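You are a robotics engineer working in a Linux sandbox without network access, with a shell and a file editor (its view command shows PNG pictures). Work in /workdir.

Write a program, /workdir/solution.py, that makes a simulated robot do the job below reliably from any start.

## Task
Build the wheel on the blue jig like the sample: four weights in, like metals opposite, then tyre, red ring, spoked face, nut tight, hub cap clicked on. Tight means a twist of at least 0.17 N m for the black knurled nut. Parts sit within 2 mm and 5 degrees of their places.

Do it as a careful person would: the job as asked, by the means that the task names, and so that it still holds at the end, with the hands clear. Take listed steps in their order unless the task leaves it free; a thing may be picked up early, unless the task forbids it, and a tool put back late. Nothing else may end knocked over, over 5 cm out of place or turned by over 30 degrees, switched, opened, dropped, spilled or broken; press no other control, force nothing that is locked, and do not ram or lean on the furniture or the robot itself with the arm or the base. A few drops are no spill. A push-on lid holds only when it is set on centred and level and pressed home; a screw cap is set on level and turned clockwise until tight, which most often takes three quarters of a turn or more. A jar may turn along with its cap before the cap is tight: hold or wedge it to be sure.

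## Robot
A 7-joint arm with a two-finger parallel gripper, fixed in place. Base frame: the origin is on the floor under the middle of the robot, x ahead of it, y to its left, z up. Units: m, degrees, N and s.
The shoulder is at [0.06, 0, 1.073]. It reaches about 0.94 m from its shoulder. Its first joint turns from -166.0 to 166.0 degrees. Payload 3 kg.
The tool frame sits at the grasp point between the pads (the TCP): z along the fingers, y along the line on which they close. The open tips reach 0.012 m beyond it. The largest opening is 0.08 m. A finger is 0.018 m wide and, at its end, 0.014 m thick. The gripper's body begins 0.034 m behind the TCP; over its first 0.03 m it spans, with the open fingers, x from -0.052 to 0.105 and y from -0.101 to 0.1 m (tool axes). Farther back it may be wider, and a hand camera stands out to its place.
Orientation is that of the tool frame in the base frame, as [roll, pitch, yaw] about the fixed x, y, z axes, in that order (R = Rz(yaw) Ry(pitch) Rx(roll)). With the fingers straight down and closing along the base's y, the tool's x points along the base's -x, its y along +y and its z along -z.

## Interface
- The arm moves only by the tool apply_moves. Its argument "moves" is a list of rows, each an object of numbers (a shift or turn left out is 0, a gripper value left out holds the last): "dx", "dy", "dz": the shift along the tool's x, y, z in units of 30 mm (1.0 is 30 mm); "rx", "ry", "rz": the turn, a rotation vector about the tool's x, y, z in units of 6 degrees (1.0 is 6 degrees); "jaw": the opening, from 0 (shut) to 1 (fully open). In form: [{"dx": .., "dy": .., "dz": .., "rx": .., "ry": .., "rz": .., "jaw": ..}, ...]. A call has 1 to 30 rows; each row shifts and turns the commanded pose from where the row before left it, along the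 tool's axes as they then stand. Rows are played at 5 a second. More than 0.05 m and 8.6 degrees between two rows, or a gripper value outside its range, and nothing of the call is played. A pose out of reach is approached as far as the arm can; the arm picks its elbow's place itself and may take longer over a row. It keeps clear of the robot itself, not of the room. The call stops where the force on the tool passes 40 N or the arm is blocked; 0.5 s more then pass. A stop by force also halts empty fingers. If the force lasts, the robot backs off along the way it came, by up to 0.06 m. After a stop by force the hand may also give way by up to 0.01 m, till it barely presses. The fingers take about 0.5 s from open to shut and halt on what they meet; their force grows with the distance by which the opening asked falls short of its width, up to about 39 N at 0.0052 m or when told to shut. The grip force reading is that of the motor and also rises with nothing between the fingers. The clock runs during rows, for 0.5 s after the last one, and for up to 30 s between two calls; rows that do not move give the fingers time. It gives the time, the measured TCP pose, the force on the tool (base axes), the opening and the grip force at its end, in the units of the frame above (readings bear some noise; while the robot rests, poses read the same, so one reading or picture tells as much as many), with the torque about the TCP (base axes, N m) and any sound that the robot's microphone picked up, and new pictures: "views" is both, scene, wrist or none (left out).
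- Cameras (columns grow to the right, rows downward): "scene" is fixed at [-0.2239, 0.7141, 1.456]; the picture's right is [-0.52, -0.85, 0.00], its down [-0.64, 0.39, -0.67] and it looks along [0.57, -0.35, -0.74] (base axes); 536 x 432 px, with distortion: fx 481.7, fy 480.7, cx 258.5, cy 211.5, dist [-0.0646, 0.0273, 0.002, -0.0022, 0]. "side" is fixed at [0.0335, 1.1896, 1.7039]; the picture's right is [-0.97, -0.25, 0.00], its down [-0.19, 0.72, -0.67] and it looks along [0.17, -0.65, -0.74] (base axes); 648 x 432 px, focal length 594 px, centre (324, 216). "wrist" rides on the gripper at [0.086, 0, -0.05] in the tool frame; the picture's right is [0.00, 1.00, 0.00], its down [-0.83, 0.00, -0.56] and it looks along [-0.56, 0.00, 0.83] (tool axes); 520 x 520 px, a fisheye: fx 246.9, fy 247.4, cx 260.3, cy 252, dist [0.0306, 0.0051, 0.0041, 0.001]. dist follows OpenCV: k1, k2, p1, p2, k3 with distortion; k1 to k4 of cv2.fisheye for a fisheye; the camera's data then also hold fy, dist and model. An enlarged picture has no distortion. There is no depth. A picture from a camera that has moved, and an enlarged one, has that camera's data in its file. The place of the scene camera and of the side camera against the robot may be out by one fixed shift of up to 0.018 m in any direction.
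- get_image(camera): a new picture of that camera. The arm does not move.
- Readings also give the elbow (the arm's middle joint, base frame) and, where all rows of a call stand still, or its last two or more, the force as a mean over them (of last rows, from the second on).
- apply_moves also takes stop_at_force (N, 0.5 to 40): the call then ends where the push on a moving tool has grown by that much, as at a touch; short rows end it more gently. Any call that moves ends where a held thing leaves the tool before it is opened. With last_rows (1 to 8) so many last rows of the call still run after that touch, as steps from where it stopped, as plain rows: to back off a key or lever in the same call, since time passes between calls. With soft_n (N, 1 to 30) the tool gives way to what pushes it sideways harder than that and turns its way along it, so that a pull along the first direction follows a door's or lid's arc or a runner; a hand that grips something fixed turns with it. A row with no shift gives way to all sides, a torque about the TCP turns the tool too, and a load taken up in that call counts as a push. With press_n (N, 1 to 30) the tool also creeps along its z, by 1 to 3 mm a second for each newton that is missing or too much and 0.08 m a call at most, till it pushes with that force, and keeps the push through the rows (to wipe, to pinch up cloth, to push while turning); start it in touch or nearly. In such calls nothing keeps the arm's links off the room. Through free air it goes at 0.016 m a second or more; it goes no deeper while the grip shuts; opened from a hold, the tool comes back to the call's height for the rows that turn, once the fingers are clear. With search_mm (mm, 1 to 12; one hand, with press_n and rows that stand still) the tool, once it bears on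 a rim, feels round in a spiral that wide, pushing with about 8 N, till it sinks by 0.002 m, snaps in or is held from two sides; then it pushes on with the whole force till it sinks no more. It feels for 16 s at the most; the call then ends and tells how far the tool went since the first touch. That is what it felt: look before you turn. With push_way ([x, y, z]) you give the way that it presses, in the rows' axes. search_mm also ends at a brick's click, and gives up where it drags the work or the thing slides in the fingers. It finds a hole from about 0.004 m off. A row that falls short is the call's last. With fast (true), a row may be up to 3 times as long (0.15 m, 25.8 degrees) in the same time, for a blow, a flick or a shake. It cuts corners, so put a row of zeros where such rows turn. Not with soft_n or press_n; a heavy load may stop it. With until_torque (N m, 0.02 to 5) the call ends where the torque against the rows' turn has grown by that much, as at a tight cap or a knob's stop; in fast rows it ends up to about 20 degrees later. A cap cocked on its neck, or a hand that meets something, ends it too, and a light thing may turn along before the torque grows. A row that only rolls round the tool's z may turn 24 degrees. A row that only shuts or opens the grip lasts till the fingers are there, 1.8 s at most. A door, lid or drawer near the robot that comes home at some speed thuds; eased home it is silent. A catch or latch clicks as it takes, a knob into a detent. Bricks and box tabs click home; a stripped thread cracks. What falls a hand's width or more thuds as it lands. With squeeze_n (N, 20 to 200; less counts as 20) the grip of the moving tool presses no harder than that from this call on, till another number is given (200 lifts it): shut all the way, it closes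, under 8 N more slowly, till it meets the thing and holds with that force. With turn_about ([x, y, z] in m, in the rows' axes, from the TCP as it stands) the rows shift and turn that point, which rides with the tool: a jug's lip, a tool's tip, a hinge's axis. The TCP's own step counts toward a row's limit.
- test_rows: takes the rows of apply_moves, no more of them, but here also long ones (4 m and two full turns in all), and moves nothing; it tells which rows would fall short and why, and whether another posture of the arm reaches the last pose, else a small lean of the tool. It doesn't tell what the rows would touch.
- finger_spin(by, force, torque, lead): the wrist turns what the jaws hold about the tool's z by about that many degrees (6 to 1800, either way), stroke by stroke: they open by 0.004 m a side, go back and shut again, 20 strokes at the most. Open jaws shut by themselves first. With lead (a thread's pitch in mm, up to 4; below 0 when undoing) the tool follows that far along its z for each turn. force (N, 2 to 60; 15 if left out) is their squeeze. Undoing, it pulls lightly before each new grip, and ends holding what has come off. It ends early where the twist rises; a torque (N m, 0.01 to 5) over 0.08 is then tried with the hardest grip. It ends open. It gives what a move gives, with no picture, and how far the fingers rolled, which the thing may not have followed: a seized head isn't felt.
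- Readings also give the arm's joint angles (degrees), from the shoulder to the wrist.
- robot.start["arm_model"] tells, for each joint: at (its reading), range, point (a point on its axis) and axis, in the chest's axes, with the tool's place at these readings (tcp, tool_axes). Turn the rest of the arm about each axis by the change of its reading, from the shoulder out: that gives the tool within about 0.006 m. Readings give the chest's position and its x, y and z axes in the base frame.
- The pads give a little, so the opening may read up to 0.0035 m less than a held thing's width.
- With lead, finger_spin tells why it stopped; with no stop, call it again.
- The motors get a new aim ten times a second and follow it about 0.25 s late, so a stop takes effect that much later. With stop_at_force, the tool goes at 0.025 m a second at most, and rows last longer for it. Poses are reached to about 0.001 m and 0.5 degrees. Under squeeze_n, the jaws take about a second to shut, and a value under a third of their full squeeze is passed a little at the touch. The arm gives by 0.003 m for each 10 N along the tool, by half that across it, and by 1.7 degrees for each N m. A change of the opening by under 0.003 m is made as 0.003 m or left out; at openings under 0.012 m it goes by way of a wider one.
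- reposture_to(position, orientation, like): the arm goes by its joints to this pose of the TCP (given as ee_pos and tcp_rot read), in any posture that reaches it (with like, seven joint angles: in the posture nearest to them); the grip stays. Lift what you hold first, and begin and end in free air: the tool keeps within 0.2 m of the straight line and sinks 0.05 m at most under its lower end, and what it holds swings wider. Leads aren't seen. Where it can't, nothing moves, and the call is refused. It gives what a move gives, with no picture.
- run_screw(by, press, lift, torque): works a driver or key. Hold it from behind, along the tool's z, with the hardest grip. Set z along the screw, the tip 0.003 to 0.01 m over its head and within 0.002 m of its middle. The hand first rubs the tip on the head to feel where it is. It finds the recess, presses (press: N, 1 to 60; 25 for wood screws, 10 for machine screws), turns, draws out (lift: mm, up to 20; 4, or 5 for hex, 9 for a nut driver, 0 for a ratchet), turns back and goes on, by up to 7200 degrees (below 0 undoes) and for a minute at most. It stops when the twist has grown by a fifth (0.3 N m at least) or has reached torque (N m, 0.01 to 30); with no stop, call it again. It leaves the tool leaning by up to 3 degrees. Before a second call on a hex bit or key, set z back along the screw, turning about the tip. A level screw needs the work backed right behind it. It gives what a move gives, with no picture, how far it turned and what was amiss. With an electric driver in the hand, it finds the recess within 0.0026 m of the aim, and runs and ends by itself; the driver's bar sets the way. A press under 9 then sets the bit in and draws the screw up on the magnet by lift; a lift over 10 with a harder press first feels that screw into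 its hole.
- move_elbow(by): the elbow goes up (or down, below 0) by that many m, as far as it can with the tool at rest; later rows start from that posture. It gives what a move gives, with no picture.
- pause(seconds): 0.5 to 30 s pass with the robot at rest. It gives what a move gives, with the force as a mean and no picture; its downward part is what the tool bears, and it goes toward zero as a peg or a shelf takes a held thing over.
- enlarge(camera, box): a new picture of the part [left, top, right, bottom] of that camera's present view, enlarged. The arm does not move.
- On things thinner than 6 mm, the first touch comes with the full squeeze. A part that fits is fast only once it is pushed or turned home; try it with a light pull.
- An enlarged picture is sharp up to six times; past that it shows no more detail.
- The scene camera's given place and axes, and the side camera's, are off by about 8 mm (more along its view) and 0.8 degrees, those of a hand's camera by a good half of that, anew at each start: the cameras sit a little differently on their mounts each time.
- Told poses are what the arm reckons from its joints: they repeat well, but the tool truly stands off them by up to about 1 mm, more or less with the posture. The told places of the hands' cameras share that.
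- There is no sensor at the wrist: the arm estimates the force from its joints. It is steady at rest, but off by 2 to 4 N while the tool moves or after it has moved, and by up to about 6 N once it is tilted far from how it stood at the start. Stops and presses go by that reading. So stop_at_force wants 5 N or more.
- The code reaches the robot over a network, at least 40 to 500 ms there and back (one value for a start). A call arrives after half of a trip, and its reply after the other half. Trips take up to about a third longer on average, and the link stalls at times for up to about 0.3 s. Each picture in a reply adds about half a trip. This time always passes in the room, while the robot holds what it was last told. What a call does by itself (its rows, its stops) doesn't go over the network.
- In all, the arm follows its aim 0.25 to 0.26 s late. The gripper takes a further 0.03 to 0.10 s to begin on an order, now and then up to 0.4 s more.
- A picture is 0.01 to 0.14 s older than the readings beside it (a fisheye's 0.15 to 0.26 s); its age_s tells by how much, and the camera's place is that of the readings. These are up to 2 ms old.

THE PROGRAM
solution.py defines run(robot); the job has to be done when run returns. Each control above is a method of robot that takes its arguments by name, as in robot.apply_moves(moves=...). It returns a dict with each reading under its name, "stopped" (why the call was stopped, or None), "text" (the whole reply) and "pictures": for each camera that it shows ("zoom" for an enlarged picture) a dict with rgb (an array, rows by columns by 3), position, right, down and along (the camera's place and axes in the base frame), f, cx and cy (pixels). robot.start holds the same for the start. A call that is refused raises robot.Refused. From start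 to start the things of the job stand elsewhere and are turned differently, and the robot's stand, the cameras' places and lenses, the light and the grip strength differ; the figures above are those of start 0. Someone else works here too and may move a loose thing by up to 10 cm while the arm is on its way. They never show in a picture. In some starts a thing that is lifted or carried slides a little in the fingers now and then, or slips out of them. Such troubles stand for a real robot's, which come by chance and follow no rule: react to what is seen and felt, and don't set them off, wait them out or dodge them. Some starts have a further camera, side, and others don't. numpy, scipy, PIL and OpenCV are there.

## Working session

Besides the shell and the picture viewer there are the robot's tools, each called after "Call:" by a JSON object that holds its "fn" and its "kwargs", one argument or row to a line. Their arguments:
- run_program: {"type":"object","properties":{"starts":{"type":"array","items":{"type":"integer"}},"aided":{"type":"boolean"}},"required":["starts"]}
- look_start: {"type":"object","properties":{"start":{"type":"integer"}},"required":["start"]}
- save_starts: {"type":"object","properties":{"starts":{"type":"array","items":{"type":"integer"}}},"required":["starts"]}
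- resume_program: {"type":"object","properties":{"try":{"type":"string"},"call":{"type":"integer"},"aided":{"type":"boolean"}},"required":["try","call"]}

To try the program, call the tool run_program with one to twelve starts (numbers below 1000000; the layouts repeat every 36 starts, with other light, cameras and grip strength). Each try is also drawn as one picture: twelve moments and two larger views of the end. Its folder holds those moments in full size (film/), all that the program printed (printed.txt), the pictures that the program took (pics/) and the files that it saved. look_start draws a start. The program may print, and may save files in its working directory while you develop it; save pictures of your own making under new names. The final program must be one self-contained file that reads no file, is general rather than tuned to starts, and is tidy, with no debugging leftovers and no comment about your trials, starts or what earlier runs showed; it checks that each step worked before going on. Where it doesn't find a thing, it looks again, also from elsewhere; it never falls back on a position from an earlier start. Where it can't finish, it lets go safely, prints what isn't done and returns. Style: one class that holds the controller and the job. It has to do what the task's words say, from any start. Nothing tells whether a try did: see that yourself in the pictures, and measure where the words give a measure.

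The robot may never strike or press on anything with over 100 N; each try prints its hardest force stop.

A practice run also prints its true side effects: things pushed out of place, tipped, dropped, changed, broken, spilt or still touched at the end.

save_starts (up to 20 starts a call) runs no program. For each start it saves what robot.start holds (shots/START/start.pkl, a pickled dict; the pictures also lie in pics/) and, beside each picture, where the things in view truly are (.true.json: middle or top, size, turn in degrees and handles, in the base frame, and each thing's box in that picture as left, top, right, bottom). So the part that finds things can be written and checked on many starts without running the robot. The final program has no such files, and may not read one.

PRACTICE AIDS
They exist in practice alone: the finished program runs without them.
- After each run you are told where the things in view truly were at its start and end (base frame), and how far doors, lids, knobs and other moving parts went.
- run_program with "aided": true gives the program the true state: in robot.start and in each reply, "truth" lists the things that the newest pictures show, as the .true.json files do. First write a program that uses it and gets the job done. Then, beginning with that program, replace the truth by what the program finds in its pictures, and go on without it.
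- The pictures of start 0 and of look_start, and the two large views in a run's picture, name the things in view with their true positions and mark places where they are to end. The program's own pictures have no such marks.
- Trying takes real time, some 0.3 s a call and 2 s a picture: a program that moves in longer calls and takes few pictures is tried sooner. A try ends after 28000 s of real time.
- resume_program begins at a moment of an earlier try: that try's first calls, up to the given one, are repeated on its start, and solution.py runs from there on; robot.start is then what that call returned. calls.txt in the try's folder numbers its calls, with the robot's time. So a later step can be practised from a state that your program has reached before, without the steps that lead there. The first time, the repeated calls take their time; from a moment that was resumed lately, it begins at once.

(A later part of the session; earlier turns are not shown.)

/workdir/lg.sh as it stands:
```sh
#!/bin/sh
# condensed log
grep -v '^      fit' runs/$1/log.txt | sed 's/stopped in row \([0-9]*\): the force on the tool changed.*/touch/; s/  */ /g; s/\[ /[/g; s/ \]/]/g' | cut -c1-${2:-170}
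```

```bash
cd /workdir && sh lg.sh 073_start241 200 | head -120
```

```text
 sight tyre 14 -> [330.3 506.2 750.] t0 0.7023
 sight tyre 14 -> [330. 506.3 750.] t0 0.7592
 sight ring 14 -> [114.9 657.5 750.] t0 0.7222
 sight ring 14 -> [114.4 657.5 750.] t0 0.7076
 sight face 14 -> [199.8 525.3 750.] t0 0.745
 sight face 14 -> [199.6 525.3 750.] t0 0.6765
 sight nut 14 -> [531. 465.2 753.3] t0 0.5362
 sight nut 14 -> [530.5 465. 750.] t0 0.5447
 sight cap 14 -> [594.8 459.5 750.] t0 0.8082
 sight cap 14 -> [594.5 459.5 750.] t0 0.8599
 sight brass 14 -> [208.8 643.2 750.] t0 0.8377
 sight brass 14 -> [208.6 643.3 750.] t0 0.8553
 sight brass 14 -> [140. 512. 750.] t0 0.8336
 sight brass 14 -> [139.8 512.1 750.] t0 0.8345
 sight steel 14 -> [238.6 471.5 750.] t0 0.7633
 sight steel 14 -> [238.3 471.6 750.] t0 0.7693
 sight steel 14 -> [173.2 456. 750.] t0 0.7451
 sight steel 14 -> [173.3 456.3 750.] t0 0.7565
wheel [445.2 620.4 766.] 0.73 0
118s c78 > fit_part brass
 plan brass -> cost 1 w 12 held 10.1 lean 0>0 roll 0 sw 300>303 tilt 0>0
 sight brass 8 -> [208.8 643.4 750.] t0 0.8679
FOUND brass [0.3 0.1 0.] t0.3 f35 TRUE [15.7 -0.3 28.3] t0 err [0.6 0.4 -0.3]
143s c98 > fit_part brass
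 plan brass -> cost 1 w 12 held 10.1 lean 0>0 roll 0 sw 300>301 tilt 0>0
 sight brass 8 -> [139.6 512.3 750.] t0 0.8111
FOUND brass [0.5 -0.1 0.] t1.0 f42 TRUE [-16.4 -1.6 28.2] t0 err [0.7 1.4 -0.2]
167s c118 > fit_part steel
 plan steel -> cost 1 w 12 held 10.1 lean 0>0 roll 0 sw 301>211 tilt 0>0
 sight steel 8 -> [238.1 471.5 750.] t0 0.7932
FOUND steel [0.1 -0. 0.] t0.3 f49 TRUE [-0.1 15.8 28.2] t0 err [0. 0.1 -0.2]
193s c138 > fit_part steel
 plan steel -> cost 1 w 12 held 10.1 lean 0>0 roll 0 sw 298>213 tilt 0>0
 sight steel 8 -> [173.2 456.1 750.] t0 0.8012
FOUND steel [0.3 0.1 0.] t0.1 f57 TRUE [0.9 -16.4 28.2] t0 err [-0.4 0.5 -0.2]
218s c158 > fit_part tyre
 plan tyre -> cost 6 w 25 held 9.7 lean 10>10 roll 0 sw 299>300 tilt 0>0
 sight tyre 8 -> [329.7 506.5 750.] t0 0.6648
FOUND tyre [0.2 -0.3 0.] t0.0 f65 TRUE [-0.1 -0.4 28.2] t0 err [0.3 0.1 -0.2]
242s c177 > fit_part ring
 plan ring -> cost 6 w 58 held 5.0 lean 0>0 roll 0 sw 308>299 tilt 0>0
 sight ring 8 -> [114.7 657.8 750.] t0 0.796
FOUND ring [0.7 -0.3 -0.1] t0.1 f73 TRUE [0.4 -1.2 46.4] t0 err [0.2 0.9 -0.3]
267s c196 > fit_part face
 plan face -> cost 5 w 50 held 5.5 lean 0>0 roll 0 sw 301>299 tilt 0>0
 sight face 8 -> [200.9 524.1 753.8] t0 0.05397
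PRINT Trying again: the spoked face is no longer where it was
275s c201 > fit_part face
275s c201 > search 
 sight face 14 -> [131.3 476.8 750.] t0 0.732
 sight face 14 -> [130.7 477.2 750.] t0 0.6919
FOUND face [-314.9 -143. -61.3] t0.0 f76 TRUE [-315.6 -144.2 -11.6] t0 err [0.7 1.2 0.5]
 plan face -> cost 5 w 50 held 5.5 lean 0>0 roll 0 sw 302>299 tilt 0>0
 sight face 8 -> [130.5 477.2 750.] t0 0.7998
FOUND face [0.1 -0.4 1.2] t0.1 f84 TRUE [-0.4 -1.3 50.4] t0 err [0.5 0.9 1.]
309s c226 > fit_part nut
 plan nut -> cost 1 w 24 held 5.8 lean 0>0 roll 0 sw 300>299 tilt 0>0
 sight nut 8 -> [530.9 465.1 750.] t0 0.5458
326s c240 > screw_down nut
stroke 36 lean 0 swings 374 94
 c243 {'stop_at_force': 10} at [444.9 620.2 841.8] F [0.2, 0.8, -0.4] T [0.05, 0.06, 0.06] w 0.032 0.1 
 c311 {} at [445.4 619.8 836.8] F [-1.6, -0.8, -0.7] T [-0.03, -0.22, 0.0] w 0.0234 28.2 stopped in row 11: the force on the tool passed its limit at 40 N (the readings are from after the stop); the 
twists 3| -1| 8| -27| 4| -1| 6| 11| 0 15 13 11 13| 16 -5 4 1 16| 6 1 23 23 4| 13|
PRINT Trying again: the hand was stopped while it turned the nut
485s c315 > fit_part nut
FOUND nut [-0.3 0.5 -0.] t0.3 f92 TRUE [-0.2 0.1 61.3] t0 err [-0.2 0.4 -0.]
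491s c319 > screw_down nut
stroke 36 lean 0 swings 374 94
 c321 {'stop_at_force': 10} at [445.5 619.7 835.7] F [-0.8, 0.3, -0.9] T [-0.02, -0.03, 0.13] w 0.0317 0.1 
 screw_down -> True
twists 18| 16| 18 6 -1 36 23| 8| 7| 35| -5
FOUND nut [-0.4 0.5 0.] t0.2 f96 TRUE [-0.2 0.1 61.3] t0 err [-0.2 0.4 0.]
567s c357 > fit_part cap
 plan cap -> cost 2 w 20 held 4.5 lean 0>0 roll 0 sw 297>299 tilt 0>0
 sight cap 8 -> [594.7 459.7 750.] t0 0.8584
 c370 {'stop_at_force': 25} at [445.3 620.1 846.2] F [-5.3, -5.8, 19.7] T [0.09, -0.15, 0.02] w 0.019 27.9 ['heard: snap'] snap
FOUND cap [-0.4 0.5 -0.] t0.1 f104 TRUE [-0.2 0.1 70.3] t0 err [-0.2 0.5 -0.3]
PRINT The wheel is built.
mount [-4.7 1.6 -1.8 -0.3 0.5 0.5] wheel [445.2 619.9 765.7] cpu 57.329039401
```

```bash
cd /workdir && cat mk.sh && wc -l src/* && cat src/e_job.py | head -420
```

```text
#!/bin/sh
case "$1" in run) z="src/z_run.py";; "") z="src/z_dev.py";; *) z="src/z_dev.py src/z_$1.py";; esac
cat src/a_geo.py src/b_vis.py src/c_map.py src/d_plan.py src/e_job.py $z > solution.py
python3 -m pyflakes solution.py 2>/dev/null; python3 -c "import ast;ast.parse(open('solution.py').read())"
   256 src/a_geo.py
   246 src/b_vis.py
   168 src/c_map.py
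    91 src/d1.py
    10 src/d2.py
   130 src/d_plan.py
    51 src/dev.py
   818 src/e_job.py
   111 src/geo.py
    18 src/x_exp.py
    29 src/z_curve.py
   122 src/z_dev.py
    29 src/z_drop.py
    89 src/z_exp.py
    27 src/z_flip.py
    16 src/z_nut.py
    16 src/z_pole.py
    14 src/z_reach.py
    24 src/z_res.py
     4 src/z_run.py
    48 src/z_slip.py
    11 src/z_verb.py
    15 src/z_vs.py
  2343 total


class WheelBuilder:
    """Drives the robot through the job. A step that goes wrong raises RuntimeError."""

    def __init__(self, robot):
        self.robot, self.reading = robot, robot.start
        self.troubles = (RuntimeError, ValueError, cv2.error, robot.Refused)
        self.lens = robot.start["pictures"]["wrist"]
        self.camera_on_tool = compose(inverse(self.tool), Pose(*view_of(self.lens)[1:]))
        self.mount, self.gains = np.zeros(6), white_balance(self.lens)
        self.wheel = self.bench = self.aim = self.last_seen = None
        self.stack, self.sample = [(BARREL, HERE)], []
        self.parts = [SimpleNamespace(key=key, kind=KINDS[key], seat=upright(np.r_[x, y, KINDS[key].seat] * MM),
                                      pose=None, seen_at=None, handled=False, done=False)
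                      for key, x, y in ORDER]
        self.bumps, self.misses = [], []
        self.holding = self.grip = self.held_width = None

    # ------------------------------------------------------------ moving

    @property
    def tool(self):
        axes = Rotation.from_euler("xyz", self.reading["tcp_rot"], degrees=True).as_matrix()
        return Pose(np.array(self.reading["ee_pos"]), axes)

    @property
    def held_pose(self):
        return compose(self.tool, inverse(self.grip))

    def rows_through(self, poses, pace):
        rows, last = [], self.tool
        for pose in poses:
            shift, twist = pose.at - last.at, turn_between(last.axes, pose.axes)
            count = max(1, int(np.ceil(max(np.linalg.norm(shift) / 0.046, np.linalg.norm(twist) / 8.2) / pace)))
            for i in range(count):
                step = np.r_[shift @ last.axes @ turn(twist * i / count) / 0.03, twist / 6] / count
                rows.append(dict(zip(("dx", "dy", "dz", "rx", "ry", "rz"), step.tolist())))
            last = pose
        return rows

    def play(self, poses, pace=1.0, rest=0, jaw=None, **options):
        """Moves the tool through some poses; tells whether the move ran to its end."""
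        rows = self.rows_through(poses, pace) + [{} for _ in range(rest)]
        if jaw is not None:
            rows[0]["jaw"] = float(np.clip(jaw / 0.08, 0, 1))
        if pace > 1:
            options["fast"] = True
        for first in range(0, len(rows), 30):
            self.reading = self.robot.apply_moves(moves=rows[first:first + 30], **options)
            if self.holding and self.reading["grip_width"] < self.held_width - 4 * MM:
                lost, self.holding = self.holding, None
                lost.seen_at = self.tool.at
                raise RuntimeError(f"the {lost.kind.name} slipped out of the fingers")
            if self.reading["stopped"]:
                return False
        return True

    def set_jaw(self, opening):
        self.play([], rest=1, jaw=opening)

    def rise(self, by):
        self.play([lifted(self.tool, by)])

    def feel_to(self, goal, force=7.0, rest=0):
        """Moves slowly to a pose and stops at a touch; tells how far over it the tool ended."""
        self.play([goal], rest=rest, stop_at_force=force)
        return self.tool.at[2] - goal.at[2]

    def built(self):
        """The (shape, pose) of the barrel and of what is on it so far."""
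        return [(shape, compose(self.wheel, place)) for shape, place in self.stack] if self.wheel else []

    def posts(self, but=None, more=()):
        """All known things as upright cylinders: x, y, radius and top."""
        things = self.built() + self.sample + list(more)
        things += [(part.kind.shape, part.pose) for part in self.parts if part.pose and part is not but]
        posts = [post for thing in things for post in posts_of(*thing)]
        return np.array(posts + [(0, 0, 2, BENCH)])

    def room_at(self, places, but=None):
        """How far some places on the bench are from all things and from its edge."""
        posts = self.posts(but)[:-1]
        room = (np.linalg.norm(places[:, None, :2] - posts[:, :2], axis=-1) - posts[:, 2]).min(1)
        return np.minimum(room, map_values(self.bench, self.bench.elbow_room, places))

    def lift_needed(self, tool):
        """How far the tool has to rise for the hand and its load to pass over everything near."""
        points = np.r_[finger_points(self.reading["grip_width"])[::5], BODY]
        if self.holding:
            shape, place = self.holding.kind.shape, inverse(self.grip)
            rim = shape.radius * heading(np.arange(0, 360, 20))
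            points = np.r_[points, place.at + np.r_[rim, rim + shape.height * UP] @ place.axes.T]
        points, posts = tool.at + points @ tool.axes.T, self.posts()
        near = np.linalg.norm(points[:, None, :2] - posts[:, :2], axis=-1) < posts[:, 2] + 25 * MM
        tops = (near * posts[:, 3]).max(1)
        if self.bench:
            tops = np.maximum(tops, BENCH + map_values(self.bench, self.bench.skyline, points))
        # Any loose part may have been moved under the way since it was seen.
        return float((np.maximum(tops, BENCH + TYRE.height - 2 * MM) - points[:, 2]).max() + 10 * MM)

    def over(self, tool):
        """The pose from which the tool can feel its way down to a pose near the bench."""
        return backed(tool, max(self.lift_needed(tool), 45 * MM))

    def route(self, goal, pace, bulge):
        """Poses along an arc round the robot, bent aside by a share of its length, to above the goal."""
        ends = []
        for pose in (self.tool, goal):
            _, lean = yaw_and_lean(pose.axes)
            ends.append(np.array([bearing(pose.at), apart(pose.at, SHOULDER), pose.at[2], swing(pose), lean]))
        change = np.abs(ends[1] - ends[0])
        length = max(apart(self.tool.at, goal.at) / 0.04, (change[0] + np.hypot(*change[3:])) / 8)
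        count, aside = int(length / pace) + 1, bulge * np.cross(UP, goal.at - self.tool.at)
        poses = [self.tool]
        for share in np.arange(1, count) / count:
            angle, radius, z, swung, lean = ends[0] + share * (ends[1] - ends[0])
            place = polar(angle, radius, max(z, 0.8)) + 4 * share * (1 - share) * aside
            poses.append(within_reach(Pose(place, hand_axes(angle + swung, lean))))
        poses.append(goal)
        floors = np.array([pose.at[2] + self.lift_needed(pose) for pose in poses])
        floors = np.max([floors, np.r_[floors[1:], 0], np.r_[0, floors[:-1]]], 0)
        return [Pose(np.r_[pose.at[:2], max(pose.at[2], floor)], pose.axes) for pose, floor in zip(poses, floors)]

    def carrying_route(self, goal):
        """The route that keeps a held part over the bare bench the most."""
        choices = []
        for bulge in (0, -0.15, 0.15, -0.3, 0.3):
            poses = self.route(goal, 1.0, bulge)
            room = self.room_at(compose(stacked(poses), inverse(self.grip)).at) - self.holding.kind.shape.radius
            choices.append((ramp(room, 0.04, -0.01).sum() + 3 * abs(bulge), poses))
        return min(choices, key=lambda choice: choice[0])[1]

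    def travel(self, goal, rest=2, **options):
        """Goes to a pose over the top of all things, and comes straight down on it."""
        # An elbow that has sagged to one side would meet the robot's body.
        if abs((self.reading["elbow"] - SHOULDER) @ heading(bearing(self.tool.at) + 90)) > 0.11:
            self.reading = self.robot.move_elbow(by=0.3)
        pace, poses = (1.0, self.carrying_route(goal)) if self.holding else (2.0, self.route(goal, 2.0, 0))
        if poses[0].at[2] > self.tool.at[2] + 3 * MM:
            self.play(poses[:1])
        lower = poses[-1].at[2] > goal.at[2] + 3 * MM
        arrived = self.play(poses[1:], pace, **({} if lower else dict(options, rest=rest)))
        if arrived and lower:
            arrived = self.play([goal], rest=rest, **options)
        if not arrived or np.linalg.norm(self.tool.at - goal.at) > 10 * MM:
            self.bumps.append(goal)
            raise RuntimeError("the arm didn't get where it was sent")

    # ------------------------------------------------------------ looking

    def view(self, picture):
        """A wrist picture with its colours and its camera's pose corrected."""
        return view_of(dict(picture, rgb=np.uint8(np.clip(picture["rgb"] * self.gains, 0, 255))), self.mount)

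    def views(self, pictures):
        return [self.view(picture) for picture in pictures]

    def zoom(self, place, radius):
        """An enlarged wrist picture of all within a radius of a place."""
        camera = nudged(compose(self.tool, self.camera_on_tool), self.mount)
        half = np.clip(self.lens["f"] * radius / np.linalg.norm(place - camera.at), 35, 150)
        centre = np.clip(project(View(self.lens, *camera), place), half, len(self.lens["rgb"]) - 1 - half)
        box = [int(v) for v in np.r_[centre - half, centre + half]]
        return self.view(self.robot.enlarge(camera="wrist", box=box)["pictures"]["zoom"])

    def screen(self, things=()):
        """A test for points that lie in the fingers or in some (shape, pose) things."""
        tool, opening = self.tool, self.reading["grip_width"]
        return lambda points: np.any([is_finger(tool, opening, points)]
                                     + [is_inside(*thing, points) for thing in things], 0)

    def hover_over(self, place, aside=0.04, away=0.1, swung=360, lean=None, **options):
        """Brings a place into the wrist camera's view, `away` beyond the fingers."""
        if lean is None:
            lean = np.clip(150 * (apart(place, SHOULDER) - 0.6), 0, 35)
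        axes = hand_axes(bearing(place) + swung, lean)
        goal = within_reach(Pose(place - axes @ np.array([aside, 0, away]), axes))
        self.travel(within_reach(Pose(goal.at + max(self.lift_needed(goal), 0) * UP, axes)), **options)

    def sweep(self, bearings):
        """Wide wrist pictures of the bench from high up, along some bearings from the robot."""
        pictures, radii = [], [0.47, 0.63, 0.79]
        for angle in (angle for angle in bearings if FREE_BEARINGS[0] < angle < FREE_BEARINGS[1]):
            for radius in radii:
                self.travel(Pose(polar(angle, radius, 0.99), hand_axes(angle, 15)), jaw=0.08, views="wrist")
                pictures.append(self.reading["pictures"]["wrist"])
            radii.reverse()
        return pictures

    def find_wheel(self):
        """Finds the barrel on its jig and measures the camera's mount on it; returns the pictures taken."""
        place, clear = bluest_spot(map(view_of, self.robot.start["pictures"].values()))
        ahead = bearing(place if clear > 0.03 else self.tool.at)
        pictures = []
        for offsets in ((30, 15, 0, -15, -30), (-45, -60, -75), (45, 60, 75)):
            pictures += self.sweep([ahead + offset for offset in offsets])
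            place, clear = bluest_spot(self.views(pictures))
            if clear > 0.3 and self.calibrate(np.r_[place[:2], FOOT]):
                return pictures
        raise RuntimeError("the barrel on the blue jig wasn't found")

    def calibrate(self, foot):
        """Looks at the barrel from several sides; tells whether it stands near a place."""
        self.wheel, spins, sightings = upright(foot), range(0, 90, 10), []
        looks = [(360, 35, 0, 0.085), (360, 10, 0, 0.075), (270, 0, 0, 0.075),
                 (180, 0, 0, 0.075), (180, 0, -0.06, 0.16)]
        for index, look in enumerate(looks):
            swung, lean, aside, away = look
            pose, place = self.wheel, self.wheel.at + 34 * MM * UP
            self.hover_over(place, aside, away, swung, lean, rest=3)
            view = self.zoom(place, 0.05 if sightings else 0.065)
            for reach in (15, 8) if sightings else (40, 15):
                guesses = [upright(np.r_[pose.at[:2], FOOT + z * MM], spin) for spin in spins for z in (0, -6, 6)]
                pose, quality = fit_pose(view, self.stack, guesses, (20, 20, 10, 2, 2, 10), reach, self.screen())
            if quality > 0.5:
                sightings.append((view, pose))
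                self.wheel, spins = upright(np.r_[pose.at[:2], FOOT]), [azimuth(pose.axes[:, 0])]
            elif index < 5:
                looks.append(look)
        if len(sightings) < 4:
            return False
        self.mount, wheel, _ = fit_mount(sightings)
        self.wheel = upright(wheel.at, (azimuth(wheel.axes[:, 0]) + 60) % 90 - 60)
        return True

    def sight(self, part, place, reach):
        """The pose of a loose part near a place on the bench, and how well it fits the picture."""
        shape = part.kind.shape
        view = self.zoom(place + shape.height / 2 * UP, max(shape.radius, 13 * MM) + (reach + 6) * MM)
        pose, quality = fit_loose(view, part.key, place, reach, self.screen())
        return settled(view, shape, pose), quality

    def wheel_in(self, view, thing):
        """The wheel's pose as a picture shows it past a (shape, pose) thing; the barrel has some play on the jig."""
        guesses = [nudged(self.wheel, (0, 0, 0, 0, 0, spin)) for spin in (0, -5, 5)]
        pose, quality = fit_pose(view, self.stack, guesses, (1, 1, 0.4, 0.1, 0.1, 4), 3, self.screen([thing]))
        return upright(pose.at, azimuth(pose.axes[:, 0])) if quality > 0.45 else self.wheel

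    def look_twice(self, aim, place, radius, on_wheel=None):
        """Wide views of a point from the side and from above, and close looks at a place near it.

        The arm stands a little off its told poses, so looks at a thing `on_wheel` are trued up on the wheel.
        """
        views, looks = [], []
        for swung, lean, aside in ((270, 0, -0.02), (360, 30, 0.01)):
            self.hover_over(aim, aside, 0.08, swung, lean, jaw=0.08, views="wrist")
            views.append(self.view(self.reading["pictures"]["wrist"]))
            close = self.zoom(place, radius)
            if on_wheel:
                close = close._replace(at=close.at + self.wheel.at - self.wheel_in(close, on_wheel).at)
            looks.append((close, self.screen(self.built())))
        return views, looks

    def fallen_pose(self, shape, aim, spot):
        return fit_fallen(self.look_twice(aim, spot, max(shape.radius, 0.013) + 0.02)[1], shape, spot)

    def examine(self, part, place):
        """Looks for a part at a place, from high up first; one that was handled near there may have tumbled."""
        shape = part.kind.shape
        for aside, away, lean in ((-0.02, 0.23, 15), (0.04, 0.1, None)):
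            self.hover_over(place + shape.height * UP, aside, away, lean=lean)
            pose, quality = self.sight(part, place, 14)
            if quality < 0.25:
                break
        if part.handled and apart(place, part.seen_at) < 0.2 and (quality < SEEN_WELL or part.key in ("nut", "cap")):
            spot = place + max(shape.height / 2, 10 * MM) * UP
            fallen = self.fallen_pose(shape, spot, spot)
            if fallen:
                return steadied(shape, fallen), 0.5
        return pose, quality

    def claim(self, part, spots):
        """Takes a close look at the likeliest spots, and gives the part the pose that fits best."""
        shape, near = part.kind.shape, self.wheel.at if part.seen_at is None else part.seen_at
        others = self.sample + [(other.kind.shape, other.pose) for other in self.parts if other.pose]
        taken = [(middle(*other), other[0].radius + 4 * MM) for other in others] + [(self.wheel.at, 0.03)]

        def is_free(place):
            return apart(place, SHOULDER) < 0.93 and all(apart(place, at) > radius for at, radius in taken)

        spots = sorted(spots, key=lambda spot: apart(spot[1], near) - spot[0])
        best, found = SEEN_WELL, None
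        for place in [place for score, place in spots if score > 0.2 and is_free(place)][:4]:
            pose, quality = self.examine(part, place)
            quality -= 0.1 * sum(apart(miss, middle(shape, pose)) < 0.012 for miss in self.misses)
            if quality > best and is_free(middle(shape, pose)):
                best, found = quality, pose
            if best > (0.6 if shape is WEIGHT else 0.44):
                break
        if found:
            part.pose, part.seen_at = found, found.at

    def claim_all(self, pictures):
        """Looks for all missing parts in some wide pictures; tells whether none is missing now."""
        missing = [part for part in self.parts if not part.pose]
        spots = candidates(self.views(pictures), {part.key for part in missing})
        for part in sorted(missing, key=lambda part: -part.kind.shape.radius):
            self.claim(part, spots[part.key])
        return all(part.pose for part in missing)

    def search(self, near=None):
        """Looks for the missing parts: round a place first, then over more and more of the bench."""
        pictures = []
        if near is not None:
            for aside in (-6, 6):
                self.hover_over(polar(bearing(near) + aside, apart(near, SHOULDER), BENCH), 0.05, 0.17,
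                                jaw=0.08, views="wrist")
                pictures.append(self.reading["pictures"]["wrist"])
            if self.claim_all(pictures):
                return
        for offsets in ((-22, -7, 8, 23, 38), (53, 68, -37, -52)):
            pictures += self.sweep([bearing(self.wheel.at) + offset for offset in offsets])
            if self.claim_all(pictures):
                return

    def pose_on_wheel(self, part):
        """Where a part is on the wheel, if it is there: over its seat, or where the wheel's look has changed."""
        shape, seat = part.kind.shape, compose(self.wheel, part.seat)
        top, radius = seat.at + shape.height * UP, max(shape.radius, 0.025) + 0.008
        views, looks = self.look_twice(self.aim, top, radius, (shape, seat))
        pose = fit_twice(looks, shape, [lifted(seat, z * MM) for z in (0, 4, 9, 14)], 4)
        if pose and pose.at[2] > seat.at[2] - 3 * MM:
            return pose, views
        dome = [disc(self.wheel.at + z * MM * UP, min(45, (85 - z) / 0.6) * MM, 2.5 * MM) for z in range(0, 84, 3)]
        spot, clear = changed_spot(self.last_seen, views, np.concatenate(dome), max(shape.radius, 0.01))
        return (self.fallen_pose(shape, self.aim, spot) if clear > 0.15 else None), views

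    def pose_beside_wheel(self, part, views):
        """Where a part leans or stands on edge near the wheel, if the bench's look has changed there."""
        shape, size = part.kind.shape, max(part.kind.shape.radius, 0.01)
        places = disc(np.r_[self.wheel.at[:2], BENCH + 0.7 * size], 0.15, 3 * MM)
        for _ in range(3):
            spot, clear = changed_spot(self.last_seen, views, places, size)
            pose = self.fallen_pose(shape, spot, spot) if clear > 0.15 else None
            if pose:
                return steadied(shape, pose)
            places = places[apart(places, spot) > 2 * size]
        return None

    def find(self, part):
        """Makes sure of a part's pose; returns the views of the wheel, if it was looked for there."""
        views = None
        if not part.pose and part.seen_at is not None and apart(part.seen_at, self.wheel.at) < 0.1:
            part.pose, views = self.pose_on_wheel(part)
        if not part.pose:
            self.search(part.seen_at)
        if not part.pose and views:
            part.pose = self.pose_beside_wheel(part, views)
        if not part.pose:
            part.seen_at = self.wheel.at
            raise RuntimeError(f"the {part.kind.name} wasn't found")
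        return views

    def survey(self):
        """Finds the barrel, the finished sample, the loose parts and whatever else stands on the bench."""
        pictures = self.find_wheel()
        views, known = self.views(pictures), [(self.wheel.at, 0.06)]
        for _, place in candidates(views, ["sample"])["sample"][:1]:
            self.sample = [(part.kind.shape, compose(upright(place), part.seat)) for part in self.parts]
            known.append((place, 0.06))
        if not self.claim_all(pictures):
            self.search()
        known += [(resting_place(part.kind.shape, part.pose), part.kind.shape.radius + 12 * MM)
                  for part in self.parts if part.pose]
        self.bench = bench_map(views, known)
        self.aim = self.wheel.at + 55 * MM * UP
        self.last_seen, _ = self.look_twice(self.aim, self.aim, 0.03)

    # ------------------------------------------------------------ planning

    def costs(self, tools, fingers, posts):
        """How awkward each tool pose is: endless if out of reach, over BLOCKED if the hand would touch something."""
        costs, reached = np.full(len(tools.at), np.inf), can_reach(tools)
        if not reached.any():
            return costs
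        tools = pick(tools, reached)
        tips, body = (tools.at[:, None] + points @ tools.axes.transpose(0, 2, 1) for points in (fingers, BODY))
        gap = np.minimum(clearance(tips, posts[:-1]), clearance(body, posts) - 2 * MM)
        lack = np.max([0.4 * MM - gap, BENCH + 0.5 * MM - tips[..., 2].min(1), MM - spare_reach(tools) / 2.5], 0)
        tips = tips[:, ::3]
        room = np.where(tips[..., 2] < BENCH + 16 * MM, map_values(self.bench, self.bench.room, tips), 1).min(1)
        tips_sunk, body_sunk, rims_sunk = (
            (BENCH + map_values(self.bench, layer, points) - points[..., 2]).max(1) for layer, points in
            ((self.bench.heights, tips), (self.bench.heights, body), (self.bench.rims, body)))
        bumped = sum((apart(tools.at, bump.at) < 0.02) * (tools.at[:, 2] < bump.at[2] + MM)
                     * (ramp((tools.axes * bump.axes).sum((1, 2)), 2.9, 3)
                        + ramp(np.abs(tools.axes[..., 1] @ bump.axes[:, 1]), 0.5, 1)) for bump in self.bumps)
        costs[reached] = (8 * ramp(gap, 6 * MM, 0) ** 2 + 12 * ramp(room, 16 * MM, 6 * MM) + 15 * bumped
                          + 12 * ramp(tips_sunk, -3 * MM, 3 * MM) + 4 * ramp(body_sunk, -3 * MM, 20 * MM)
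                          + 20 * ramp(rims_sunk, 0, 12 * MM) + 200 * tools.axes[:, 2, 1] ** 2
                          + 4 * ramp(spare_reach(tools), 15 * MM, 0) ** 2 + ((swing(tools) - 300) / 250) ** 2
                          + BLOCKED * (lack > 0) * (1 + lack / MM))
        return costs

    def best_pose(self, poses, grip, fingers, posts, like=None):
        """Of a part's possible poses, the one where a grip suits the arm best, and its cost.

        A part that isn't upright costs extra, and so does a hand that is turned away from the axes `like`.
        """
        tools, quarters = compose(poses, grip), tilt(poses) / 90
        costs = self.costs(tools, fingers, posts) + 28 * quarters.round() + 70 * np.abs(quarters - quarters.round())
        if like is not None:
            costs += 20 * np.linalg.norm(tools.axes - like, axis=(1, 2))
        return pick(poses, costs.argmin()), costs.min()

    def plan(self, part, goals, more=()):
        """The best grip that takes a part from where it is to one of some goal poses, or None."""
        shape, pose, postures = part.kind.shape, part.pose, [HERE]
        grips = standing_grips(part.kind, is_small(shape)) if tilt(pose) < STEEPEST else []
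        if shape is not TYRE and tilt(pose) > 25:
            grips += fallen_grips(part.kind)
        if is_small(shape) and tilt(pose) < 1:
            postures += [nudged(HERE, (0, 0, 2.5, rolled, 0, 0)) for rolled in (-7, 7)]
        elif shape is WEIGHT:
            postures.append(resting(WEIGHT, 180))
        starts = compose(pose, all_round(np.zeros(3), 6, postures))
        posts, best = self.posts(part, more), SimpleNamespace(cost=BLOCKED)
        for grip in sorted(grips, key=lambda grip: grip.cost):
            if grip.cost < best.cost:
```

```bash
cd /workdir && sed -n 420,820p src/e_job.py; cat src/z_run.py
```

```text
            if grip.cost < best.cost:
                start, taking = self.best_pose(starts, grip.pose, finger_points(grip.width * MM, 9 * MM), posts)
                if grip.cost + taking < best.cost:
                    goal, leaving = self.best_pose(goals, grip.pose, finger_points(grip.width * MM, 4 * MM), posts)
                    if grip.cost + taking + leaving < best.cost:
                        best = SimpleNamespace(cost=grip.cost + taking + leaving, grip=grip, start=start, goal=goal)
        return best if best.cost < BLOCKED else None

    def fingertip_pose(self, part, place, opening, shift=np.zeros(3)):
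        """The cost and pose of the best way to set the finger tips, `opening` mm apart, on a part and shift them."""
        posts, choices = self.posts(part), []
        posts = np.r_[posts[:-1] - np.r_[shift, 0], posts]
        for lean in (0, 10, 17, 24, 30, 36, 40, 44):
            grip = Pose(-lowest_edge(lean), hand_axes(0, lean))
            pose, cost = self.best_pose(all_round(place), grip, finger_points(opening * MM), posts)
            choices.append((cost + (lean / 12) ** 2, compose(pose, grip)))
        return min(choices, key=lambda choice: choice[0])

    def bench_goals(self, part, near):
        """The poses in which a part may be let go at a few roomy places, in easy reach and clear of the wheel."""
        shape, grid = part.kind.shape, self.bench.grid[::4, ::4].reshape(-1, 3)
        moved, from_wheel, from_robot = (apart(grid, place) for place in (near, self.wheel.at, SHOULDER))
        room = self.room_at(grid, part)
        merit = (np.minimum(room, 0.09) - 0.1 * moved - 0.1 * from_wheel - 0.05 * (moved < 0.06)
                 - 3 * (room < shape.radius + 0.015) - (from_wheel < 0.17) - (np.abs(from_robot - 0.63) > 0.14)
                 - (np.abs(bearing(grid) + 20) > 120))
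        spots, least = [], merit.max() - 0.5
        while len(spots) < 4 and merit.max() > least:
            spots.append(grid[merit.argmax()])
            merit[apart(grid, spots[-1]) < 0.06] -= 1
        tippings = (0, -8, 8, 82, 90, 98, 180) if is_small(shape) else (0,) if shape is TYRE else (0, -40, 40)
        return all_round(spots, 15, [resting(shape, tipped) for tipped in tippings])

    def on_wheel(self, part, height):
        """The place on the wheel for a part's underside, `height` mm over the barrel's foot."""
        return compose(self.wheel, upright(np.r_[part.seat.at[:2], height * MM])).at

    def wheel_goals(self, part):
        """The poses in which a part may be let go on the wheel; at arm's length a weight may go in tipped."""
        postures = [HERE]
        if part.kind.shape is WEIGHT and apart(self.wheel.at, SHOULDER) > 0.83:
            postures += [nudged(HERE, (0, 0, 2.5, *7 * heading(way))) for way in range(0, 360, 45)]
        return all_round(self.on_wheel(part, part.kind.release), 3, postures)

    # ------------------------------------------------------------ handling

    def approach(self, part, goals):
        """Brings the open hand over a part for a grip that suits one of some goals; returns that plan, or None."""
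        shape = part.kind.shape
        for _ in range(4):
            plan = self.plan(part, goals)
            if not plan:
                return None
            self.travel(self.over(compose(plan.start, plan.grip.pose)), jaw=(plan.grip.width + 9) * MM)
            place = resting_place(shape, part.pose)
            if tilt(part.pose) > 1 or place[2] > BENCH + 7 * MM:
                return plan
            part.pose, quality = self.sight(part, place, 8)
            if quality < SEEN_WELL:
                break
            shift = resting_place(shape, part.pose) - place
            if np.linalg.norm(shift) < 4 * MM and tilt(part.pose) < 1:
                plan.start = Pose(plan.start.at + shift, plan.start.axes)
                return plan
        part.pose = None
        raise RuntimeError(f"the {part.kind.name} is no longer where it was")

    def take(self, part, goals):
        """Picks a part up with a grip that suits one of some goals; tells whether there is such a grip."""
        plan = self.approach(part, goals)
        if not plan:
            return False
        grip, grasp, part.handled = plan.grip, compose(plan.start, plan.grip.pose), True
        if self.feel_to(grasp) > 1.5 * MM and self.feel_to(grasp, 10) > np.clip(grip.held - 3, 2, 4) * MM:
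            self.bumps.append(self.tool)
            part.pose, part.seen_at = None, grasp.at
            raise RuntimeError(f"the hand met something beside the {part.kind.name}")
        self.set_jaw(0)
        part.pose, part.seen_at, self.held_width = None, grasp.at, self.reading["grip_width"]
        if not -3.5 < self.held_width / MM - grip.width < 1.5:
            self.misses.append(middle(part.kind.shape, plan.start))
            self.set_jaw((grip.width + 9) * MM)
            raise RuntimeError(f"the fingers didn't close on the {part.kind.name}")
        # Shutting has centred the part between the fingers.
        in_hand = compose(inverse(self.tool), plan.start)
        in_hand.at[1] = inverse(grip.pose).at[1]
        self.holding, self.grip = part, inverse(in_hand)
        return True

    def check_grip(self):
        """Measures how the held part has slid and swivelled in the fingers; tells whether it is in them."""
        shape, pose, best = self.holding.kind.shape, self.held_pose, (None, 0.0)
        view = self.zoom(middle(shape, pose), max(shape.radius, 13 * MM) + 13 * MM)
        hinge, is_screen = hinge_of(self.tool, pose), self.screen(self.built())
        on_hinge = compose(inverse(hinge), pose)
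        if len(visible_edges(view, [(shape, on_hinge)], hinge, is_screen)[0]) < 2 * FEW_EDGES:
            return True
        # A weight is too slim to tell its distance by its size.
        spread = (0.2 if shape is WEIGHT else 3, 0.7, 2, 1.5, 5, 0)
        for swivels in (range(-12, 13, 6), range(-70, 71, 10)):
            guesses = [nudged(hinge, (0, 0, slid, 0, swivel, 0))
                       for slid in (0, -4, -8) for swivel in sorted(swivels, key=abs)]
            found = fit_pose(view, [(shape, on_hinge)], guesses, spread, 7, is_screen)
            if found[1] > best[1] + 0.05:
                best = found
            if best[1] > 0.5:
                break
        if best[1] > 0.33:
            self.grip = compose(inverse(compose(best[0], on_hinge)), self.tool)
        return best[1] > 0.25

    def let_go(self, by=4):
        self.holding = None
        self.set_jaw(self.reading["grip_width"] + by * MM)

    def put_down(self, goals):
        """Sets the held part on the bench in one of some poses."""
        part = self.holding
        for _ in range(2):
            goal, _ = self.best_pose(goals, self.grip, finger_points(self.held_width, 9 * MM), self.posts())
            self.travel(self.over(compose(goal, self.grip)))
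            self.check_grip()
            if angle_between(goal, self.held_pose) < 7:
                break
        *place, height = resting_place(part.kind.shape, self.held_pose)
        self.feel_to(lifted(self.tool, BENCH - height - 1.5 * MM), force=5)
        part.seen_at = np.r_[place, BENCH]
        part.pose = upright(part.seen_at) if tilt(self.held_pose) < 45 else None
        self.let_go(8)
        self.rise(40 * MM)

    def move_away(self, part):
        """Moves a part to a roomy place, turning it as far toward upright as the arm can; tells whether it could."""
        goals = self.bench_goals(part, part.pose.at)
        taken = self.take(part, goals)
        if taken:
            self.put_down(goals)
        return taken

    def drag(self, part):
        """Draws a part a little way toward open ground, with the finger tips pressed on its top."""
        shape, pose, part.pose = part.kind.shape, part.pose, None
        place = np.r_[middle(shape, pose)[:2], max(top for *_, top in posts_of(shape, pose))]
        ends = place + 25 * MM * heading(np.arange(0, 360, 20))
        merit = np.minimum(self.room_at(ends), shape.radius + 0.02) - np.maximum(apart(ends, SHOULDER), 0.8)
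        for end in ends[np.argsort(-merit)[:7]]:
            cost, tool = self.fingertip_pose(part, place, 0, end - place)
            if cost < 2 * BLOCKED:
                self.travel(lifted(tool, 22 * MM), rest=0, jaw=0)
                self.feel_to(lifted(tool, -6 * MM), 5)
                pressing = lifted(self.tool, -3.5 * MM)
                self.play([pressing, pressing, Pose(pressing.at + end - place, pressing.axes)], 0.05)
                return self.rise(30 * MM)

    def set_aside(self, part):
        """Moves a part away, and before that the loose parts that hem it in."""
        def gap(other):
            return apart(middle(other.kind.shape, other.pose), place) - other.kind.shape.radius

        place = middle(part.kind.shape, part.pose)
        others = [other for other in self.parts if other.pose and not other.done and other is not part]
        neighbours = takewhile(lambda other: gap(other) < 0.07, sorted(others, key=gap))
        while not self.move_away(part):
            if not any(map(self.move_away, neighbours)):
                self.drag(part)
                raise RuntimeError(f"no grip took the {part.kind.name} where it was")

    def make_room(self, part):
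        """Moves a part away in good time if the growing wheel would hem it in."""
        self.find(part)
        earlier = [(other.kind.shape, compose(self.wheel, other.seat))
                   for other in takewhile(lambda other: other is not part, self.parts)]
        if earlier and apart(part.pose.at, self.wheel.at) < 0.16:
            now, later = (self.plan(part, self.wheel_goals(part), more) for more in ((), earlier))
            if not later or now and later.cost > now.cost + 12:
                self.set_aside(part)

    def fetch(self, part):
        """Picks a part up so that it can be put on the wheel, moving it elsewhere first if need be."""
        for _ in range(6):
            self.find(part)
            if tilt(part.pose) < STEEPEST and self.take(part, self.wheel_goals(part)):
                return
            self.set_aside(part)
        raise RuntimeError(f"no grip takes the {part.kind.name} to the wheel")

    # ------------------------------------------------------------ building

    def line_up(self, part):
        """Brings the held part just over its place; returns the tool's pose for letting it go."""
        kind, tool = part.kind, None
        over = BARREL.height + (13 - kind.release) * MM
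        fingers = finger_points(self.held_width, 5 * MM)
        for _ in range(5):
            goal, cost = self.best_pose(self.wheel_goals(part), self.grip, fingers, self.posts(), tool and tool.axes)
            if cost > 2.6 * BLOCKED:
                break
            before, tool = tool, compose(goal, self.grip)
            if before and angle_between(before, tool) < 4 and apart(before.at, tool.at) < 4 * MM:
                return tool
            self.travel(lifted(tool, over))
            if not self.check_grip():
                break
            self.wheel = self.wheel_in(self.zoom(self.wheel.at + 40 * MM * UP, 0.042), (kind.shape, self.held_pose))
        raise RuntimeError(f"the {kind.name} sits badly in the fingers")

    def is_in(self, part):
        """Whether the held part has gone far enough into its place to be let go."""
        self.check_grip()
        miss = (self.held_pose.at - self.on_wheel(part, part.kind.release)) / MM
        tipped = part.kind.shape is WEIGHT and tilt(self.held_pose) > 4
        return miss[2] < (5 if tipped else 3) and np.hypot(*miss[:2]) < 4 and tilt(self.held_pose) < 10

    def insert(self, part):
        """Lowers the held part into its place, feeling for the way in where it catches."""
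        kind = part.kind
        for _ in range(3):
            tool = self.line_up(part)
            self.play([lifted(tool, (kind.entry + 7 - kind.release) * MM)])
            self.feel_to(lifted(tool, (kind.entry + 2 - kind.release) * MM))
            caught = self.feel_to(tool) > 1.5 * MM
            if self.is_in(part):
                return
            if caught:
                self.play([], rest=10, press_n=8, search_mm=3, push_way=(-UP @ self.tool.axes).tolist())
                if self.is_in(part):
                    return
        raise RuntimeError(f"the {kind.name} didn't go into its place")

    def press(self, part, opening, force):
        """Presses a part home with both finger tips, `opening` mm apart."""
        place = self.on_wheel(part, part.kind.seat + 4) + part.kind.shape.height * UP
        _, tool = self.fingertip_pose(part, place, opening)
        self.travel(lifted(tool, 22 * MM), rest=0, jaw=opening * MM)
        self.feel_to(lifted(tool, -(5 + 0.4 * force) * MM), force)
        self.rise(30 * MM)

    def longest_stroke(self, nut):
        """Tool poses for the longest clockwise stroke round the seated nut that the arm can make."""
        seats, strokes = all_round(self.on_wheel(nut, nut.kind.seat), STROKE_STEP), []
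        for grip in standing_grips(nut.kind, shallow=False):
            tools = compose(seats, grip.pose)
            free = self.costs(tools, finger_points(NUT_OPENING), self.posts(nut)) < BLOCKED
            for is_free, run in groupby(np.argsort(-swing(tools)), key=free.item):
                stroke = [pick(tools, index) for index in run][:36]
                if is_free and len(stroke) > 5:
                    strokes.append((np.log(len(stroke)) - grip.cost / 12, stroke))
        if not strokes:
            raise RuntimeError("the hand can't turn the nut")
        return max(strokes, key=lambda entry: entry[0])[1]

    def twist(self, poses, pace=1):
        """Grips the nut, turns it through some poses and lets go; tells the twist that it took at the end."""
        if not self.play([self.tool, *poses], pace, jaw=0):
            raise RuntimeError("the hand was stopped while it turned the nut")
        if self.reading["grip_width"] < 20 * MM:
            raise RuntimeError("the nut isn't between the fingers")
        gripping = self.reading["torque"][2]
        self.set_jaw(NUT_OPENING)
        return gripping - self.reading["torque"][2]

    def screw_down(self, nut):
        """Turns the nut down the stud, stroke by stroke; tells whether it was felt to be tight."""
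        stroke, proud, drop = self.longest_stroke(nut), self.miss(nut)[2], THREAD_PITCH * STROKE_STEP / 360
        long, short, twists = len(stroke) - 1, min(len(stroke) - 1, 12), []
        # A hand that points straight down only rolls, which it may do fast, and can stay higher over the face.
        quick, lowest = (3, 1.2) if abs(yaw_and_lean(stroke[0].axes)[1]) < 1 else (1, 0)

        def along(steps, sinking=0.0):
            return [lifted(stroke[step], max(proud - step * sinking, lowest) * MM) for step in range(steps + 1)]

        def wind(steps, pace, felt=0):
            nonlocal proud
            poses = along(steps, drop)
            twists.extend(self.twist([pose]) for pose in poses[1:felt + 1])
            self.twist(poses[:felt:-pace][::-1], pace)
            proud -= steps * drop
            if not self.play(along(steps)[:-1:pace][::-1], pace):
                raise RuntimeError("the hand was stopped on its way back round the nut")

        self.travel(lifted(*along(0), 18 * MM), jaw=NUT_OPENING)
        nut.pose = None
        if self.feel_to(*along(0), force=10) > 2 * MM:
            raise RuntimeError("the fingers didn't get round the nut")
        self.set_jaw(0)
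        weakness = ramp(self.reading["grip_force"], 34, 22)
        while proud > long * drop + 0.3:
            wind(long, quick)
        # Strong jaws that slip round a tight nut rock the wheel, so strokes near the seat are short and slow.
        while proud > -0.3 * THREAD_PITCH:
            wind(short, 1)
        # The knurl makes the twist come and go, so it is felt at several angles.
        while proud > -3 * THREAD_PITCH:
            wind(short, 1, felt=4)
            if max(twists[-4:]) >= TIGHT and np.mean(twists[-4:]) >= TIGHT / 2:
                break
        # Weak jaws get the nut well past that only as they rattle over the knurl.
        for _ in range(round(weakness * 5 * 360 / STROKE_STEP / long)):
            wind(long, quick)
        # The barrel has turned along through its play on the jig: it is set square again.
        self.play(along(1)[1:])
        self.twist([compose(nudged(self.wheel, (0, 0, 0, 0, 0, 4.5)), compose(inverse(self.wheel), self.tool))])
        return max(twists) >= TIGHT

    def miss(self, part):
        """How far a part is from its seat, in mm."""
        return (part.pose.at - compose(self.wheel, part.seat).at) / MM

    def is_seated(self, part):
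        """Whether a part is home; those that are only laid in are drawn down by the nut in the end."""
        miss = self.miss(part)
        return (np.hypot(*miss[:2]) < 2.5 and -3 < miss[2] < (1.8 if part.key in DRIVEN_HOME else 2.7)
                and tilt(part.pose) < (8 if is_small(part.kind.shape) else 4))

    def is_started(self, part):
        """Whether a part sits over its seat so that pressing or turning will bring it home."""
        return (part.key in DRIVEN_HOME and np.hypot(*self.miss(part)[:2]) < 3
                and tilt(part.pose) < (15 if is_small(part.kind.shape) else 5))

    def fit_part(self, part):
        """Puts a part on the wheel, or goes on with one that is there already, and checks how it sits."""
        kind = part.kind
        self.find(part)
        if not self.is_seated(part) and not self.is_started(part):
            self.fetch(part)
            self.insert(part)
            if part.key == "cap":
                self.feel_to(lifted(self.tool, -14 * MM), 25)
            self.let_go()
            part.pose = upright(self.on_wheel(part, kind.release))
            self.rise(30 * MM)
        elif part.key == "tyre":
            self.press(part, 62, 20)
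        elif part.key == "cap":
            self.press(part, 0, 28)
        part.seen_at = self.wheel.at
        holds = part.key != "nut" or self.screw_down(part)
        part.pose = None
        views = self.find(part)
        if not self.is_seated(part):
            raise RuntimeError(f"the {kind.name} doesn't sit in its place")
        self.stack.append((kind.shape, part.seat))
        part.pose, part.done, self.last_seen = compose(self.wheel, part.seat), holds, views
        if not holds:
            print(f"The nut is down, but its twist wasn't felt to reach {TIGHT} N m.")

    def free_hand(self):
        """Leaves the hand empty and over all things."""
        if self.holding:
            self.put_down(self.bench_goals(self.holding, self.tool.at))
        elif self.reading["grip_force"] > 5:
            self.let_go()
        self.rise(max(self.lift_needed(self.tool), 5 * MM))

    def reposture(self, angle, radius, z, swung=180.0):
        """Goes by the joints to a place round the robot, with the fingers down and the elbow up."""
        first = min(angle, 150.0)
        self.reading = self.robot.reposture_to(position=polar(angle, radius, z).tolist(),
                                               orientation=[180.0, 0.0, angle + swung],
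                                               like=[first, 0.0, angle - first, 120.0, 0.0, 60.0, 180.0 - swung])

    def straighten(self):
        """Brings the arm into a plain posture high over the bench; one that is hooked round the mast backs out."""
        angle = float(bearing(self.tool.at) + 150) % 360 - 150
        self.play([within_reach(lifted(self.tool, max(1.03 - self.tool.at[2], 0)))])
        for detour in [[]] + [ROUND_THE_MAST] * 2 * (angle > 100):
            with suppress(self.robot.Refused):
                for place in detour:
                    self.reposture(*place)
                return self.reposture(min(angle, 70.0), 0.52, 1.05, 300.0)

    def persist(self, step, *what, tries=6):
        """Tries a step until it works."""
        for attempt in range(1, tries + 1):
            try:
                self.free_hand()
                if attempt > 1 or not self.wheel:
                    self.straighten()
                return step(*what)
            except self.troubles as trouble:
                if attempt == tries:
                    raise
                print(f"Trying again: {trouble}")

    def build(self):
        try:
            self.persist(self.survey, tries=3)
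            for part in self.parts:
                self.persist(self.make_room, part)
            for part in self.parts:
                self.persist(self.fit_part, part)
        except self.troubles as trouble:
            print(f"Giving up: {trouble}")
        try:
            self.persist(self.rise, 50 * MM)
        except self.troubles as trouble:
            print(f"The hand may not be clear: {trouble}")
        left = [part.kind.name for part in self.parts if not part.done]
        print("Not done: " + ", ".join(left) if left else "The wheel is built.")


def run(robot):
    WheelBuilder(robot).build()
```

```bash
cd /workdir && ls; ls runs 2>/dev/null | tail -3; cat lg.sh; d=$(ls -d */073_start241 2>/dev/null); echo $d; ls $d | head; sed -n 296,325p $d/calls.txt | cut -c1-260
```

```text
dv.py
e1.py
e10.py
e11.py
e2.py
e3.py
e4.py
e5.py
e6.py
e7.py
e8.py
e9.py
ed.py
lg.sh
lib.py
log.txt
m.png
mk.sh
mont.py
off.py
pics
runs
shots
sm.sh
solution.py
src
start0
t.py
t1.py
t10.py
t11.py
t12.py
t13.py
t14.py
t15.py
t16.py
t2.py
t20.py
t21.py
t22.py
t23.py
t24.py
t25.py
t26.py
t27.py
t28.py
t29.py
t3.py
t30.py
t32.py
t33.py
t34.py
t35.py
t36.py
t37.py
t38.py
t39.py
t4.py
t40.py
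t41.py
t42.py
t43.py
t44.py
t45.py
t46.py
t47.py
t48.py
t49.py
t5.py
t50.py
t51.py
t52.py
t53.py
t54.py
t55.py
t56.py
t57.py
t58.py
t59.py
t6.py
t60.py
t61.py
t7.py
t8.py
t9.py
tmp
x_nut.py
073_start241
073_start242
073_start243
#!/bin/sh
# condensed log
grep -v '^      fit' runs/$1/log.txt | sed 's/stopped in row \([0-9]*\): the force on the tool changed.*/touch/; s/  */ /g; s/\[ /[/g; s/ \]/]/g' | cut -c1-${2:-170}
runs/073_start241
calls.txt
f000.jpg
f000.pkl
f001.jpg
f001.pkl
f002.jpg
f002.pkl
f003.jpg
f003.pkl
f004.jpg
296 450.0 s apply_moves
297 451.5 s apply_moves
298 452.6 s apply_moves
299 454.1 s apply_moves
300 455.2 s apply_moves
301 456.6 s apply_moves
302 457.6 s apply_moves
303 458.9 s apply_moves
304 460.4 s apply_moves
305 463.1 s apply_moves
306 464.2 s apply_moves
307 467.4 s apply_moves
308 470.9 s apply_moves
309 472.3 s apply_moves
310 475.4 s apply_moves
311 478.4 s apply_moves
312 479.8 s apply_moves
313 480.7 s apply_moves
314 482.2 s apply_moves
315 485.4 s reposture_to
316 487.1 s apply_moves
317 487.4 s enlarge
318 490.8 s apply_moves
319 491.1 s enlarge
320 494.3 s apply_moves
321 495.7 s apply_moves
322 496.8 s apply_moves
323 500.1 s apply_moves
324 501.2 s apply_moves
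325 504.3 s apply_moves
```

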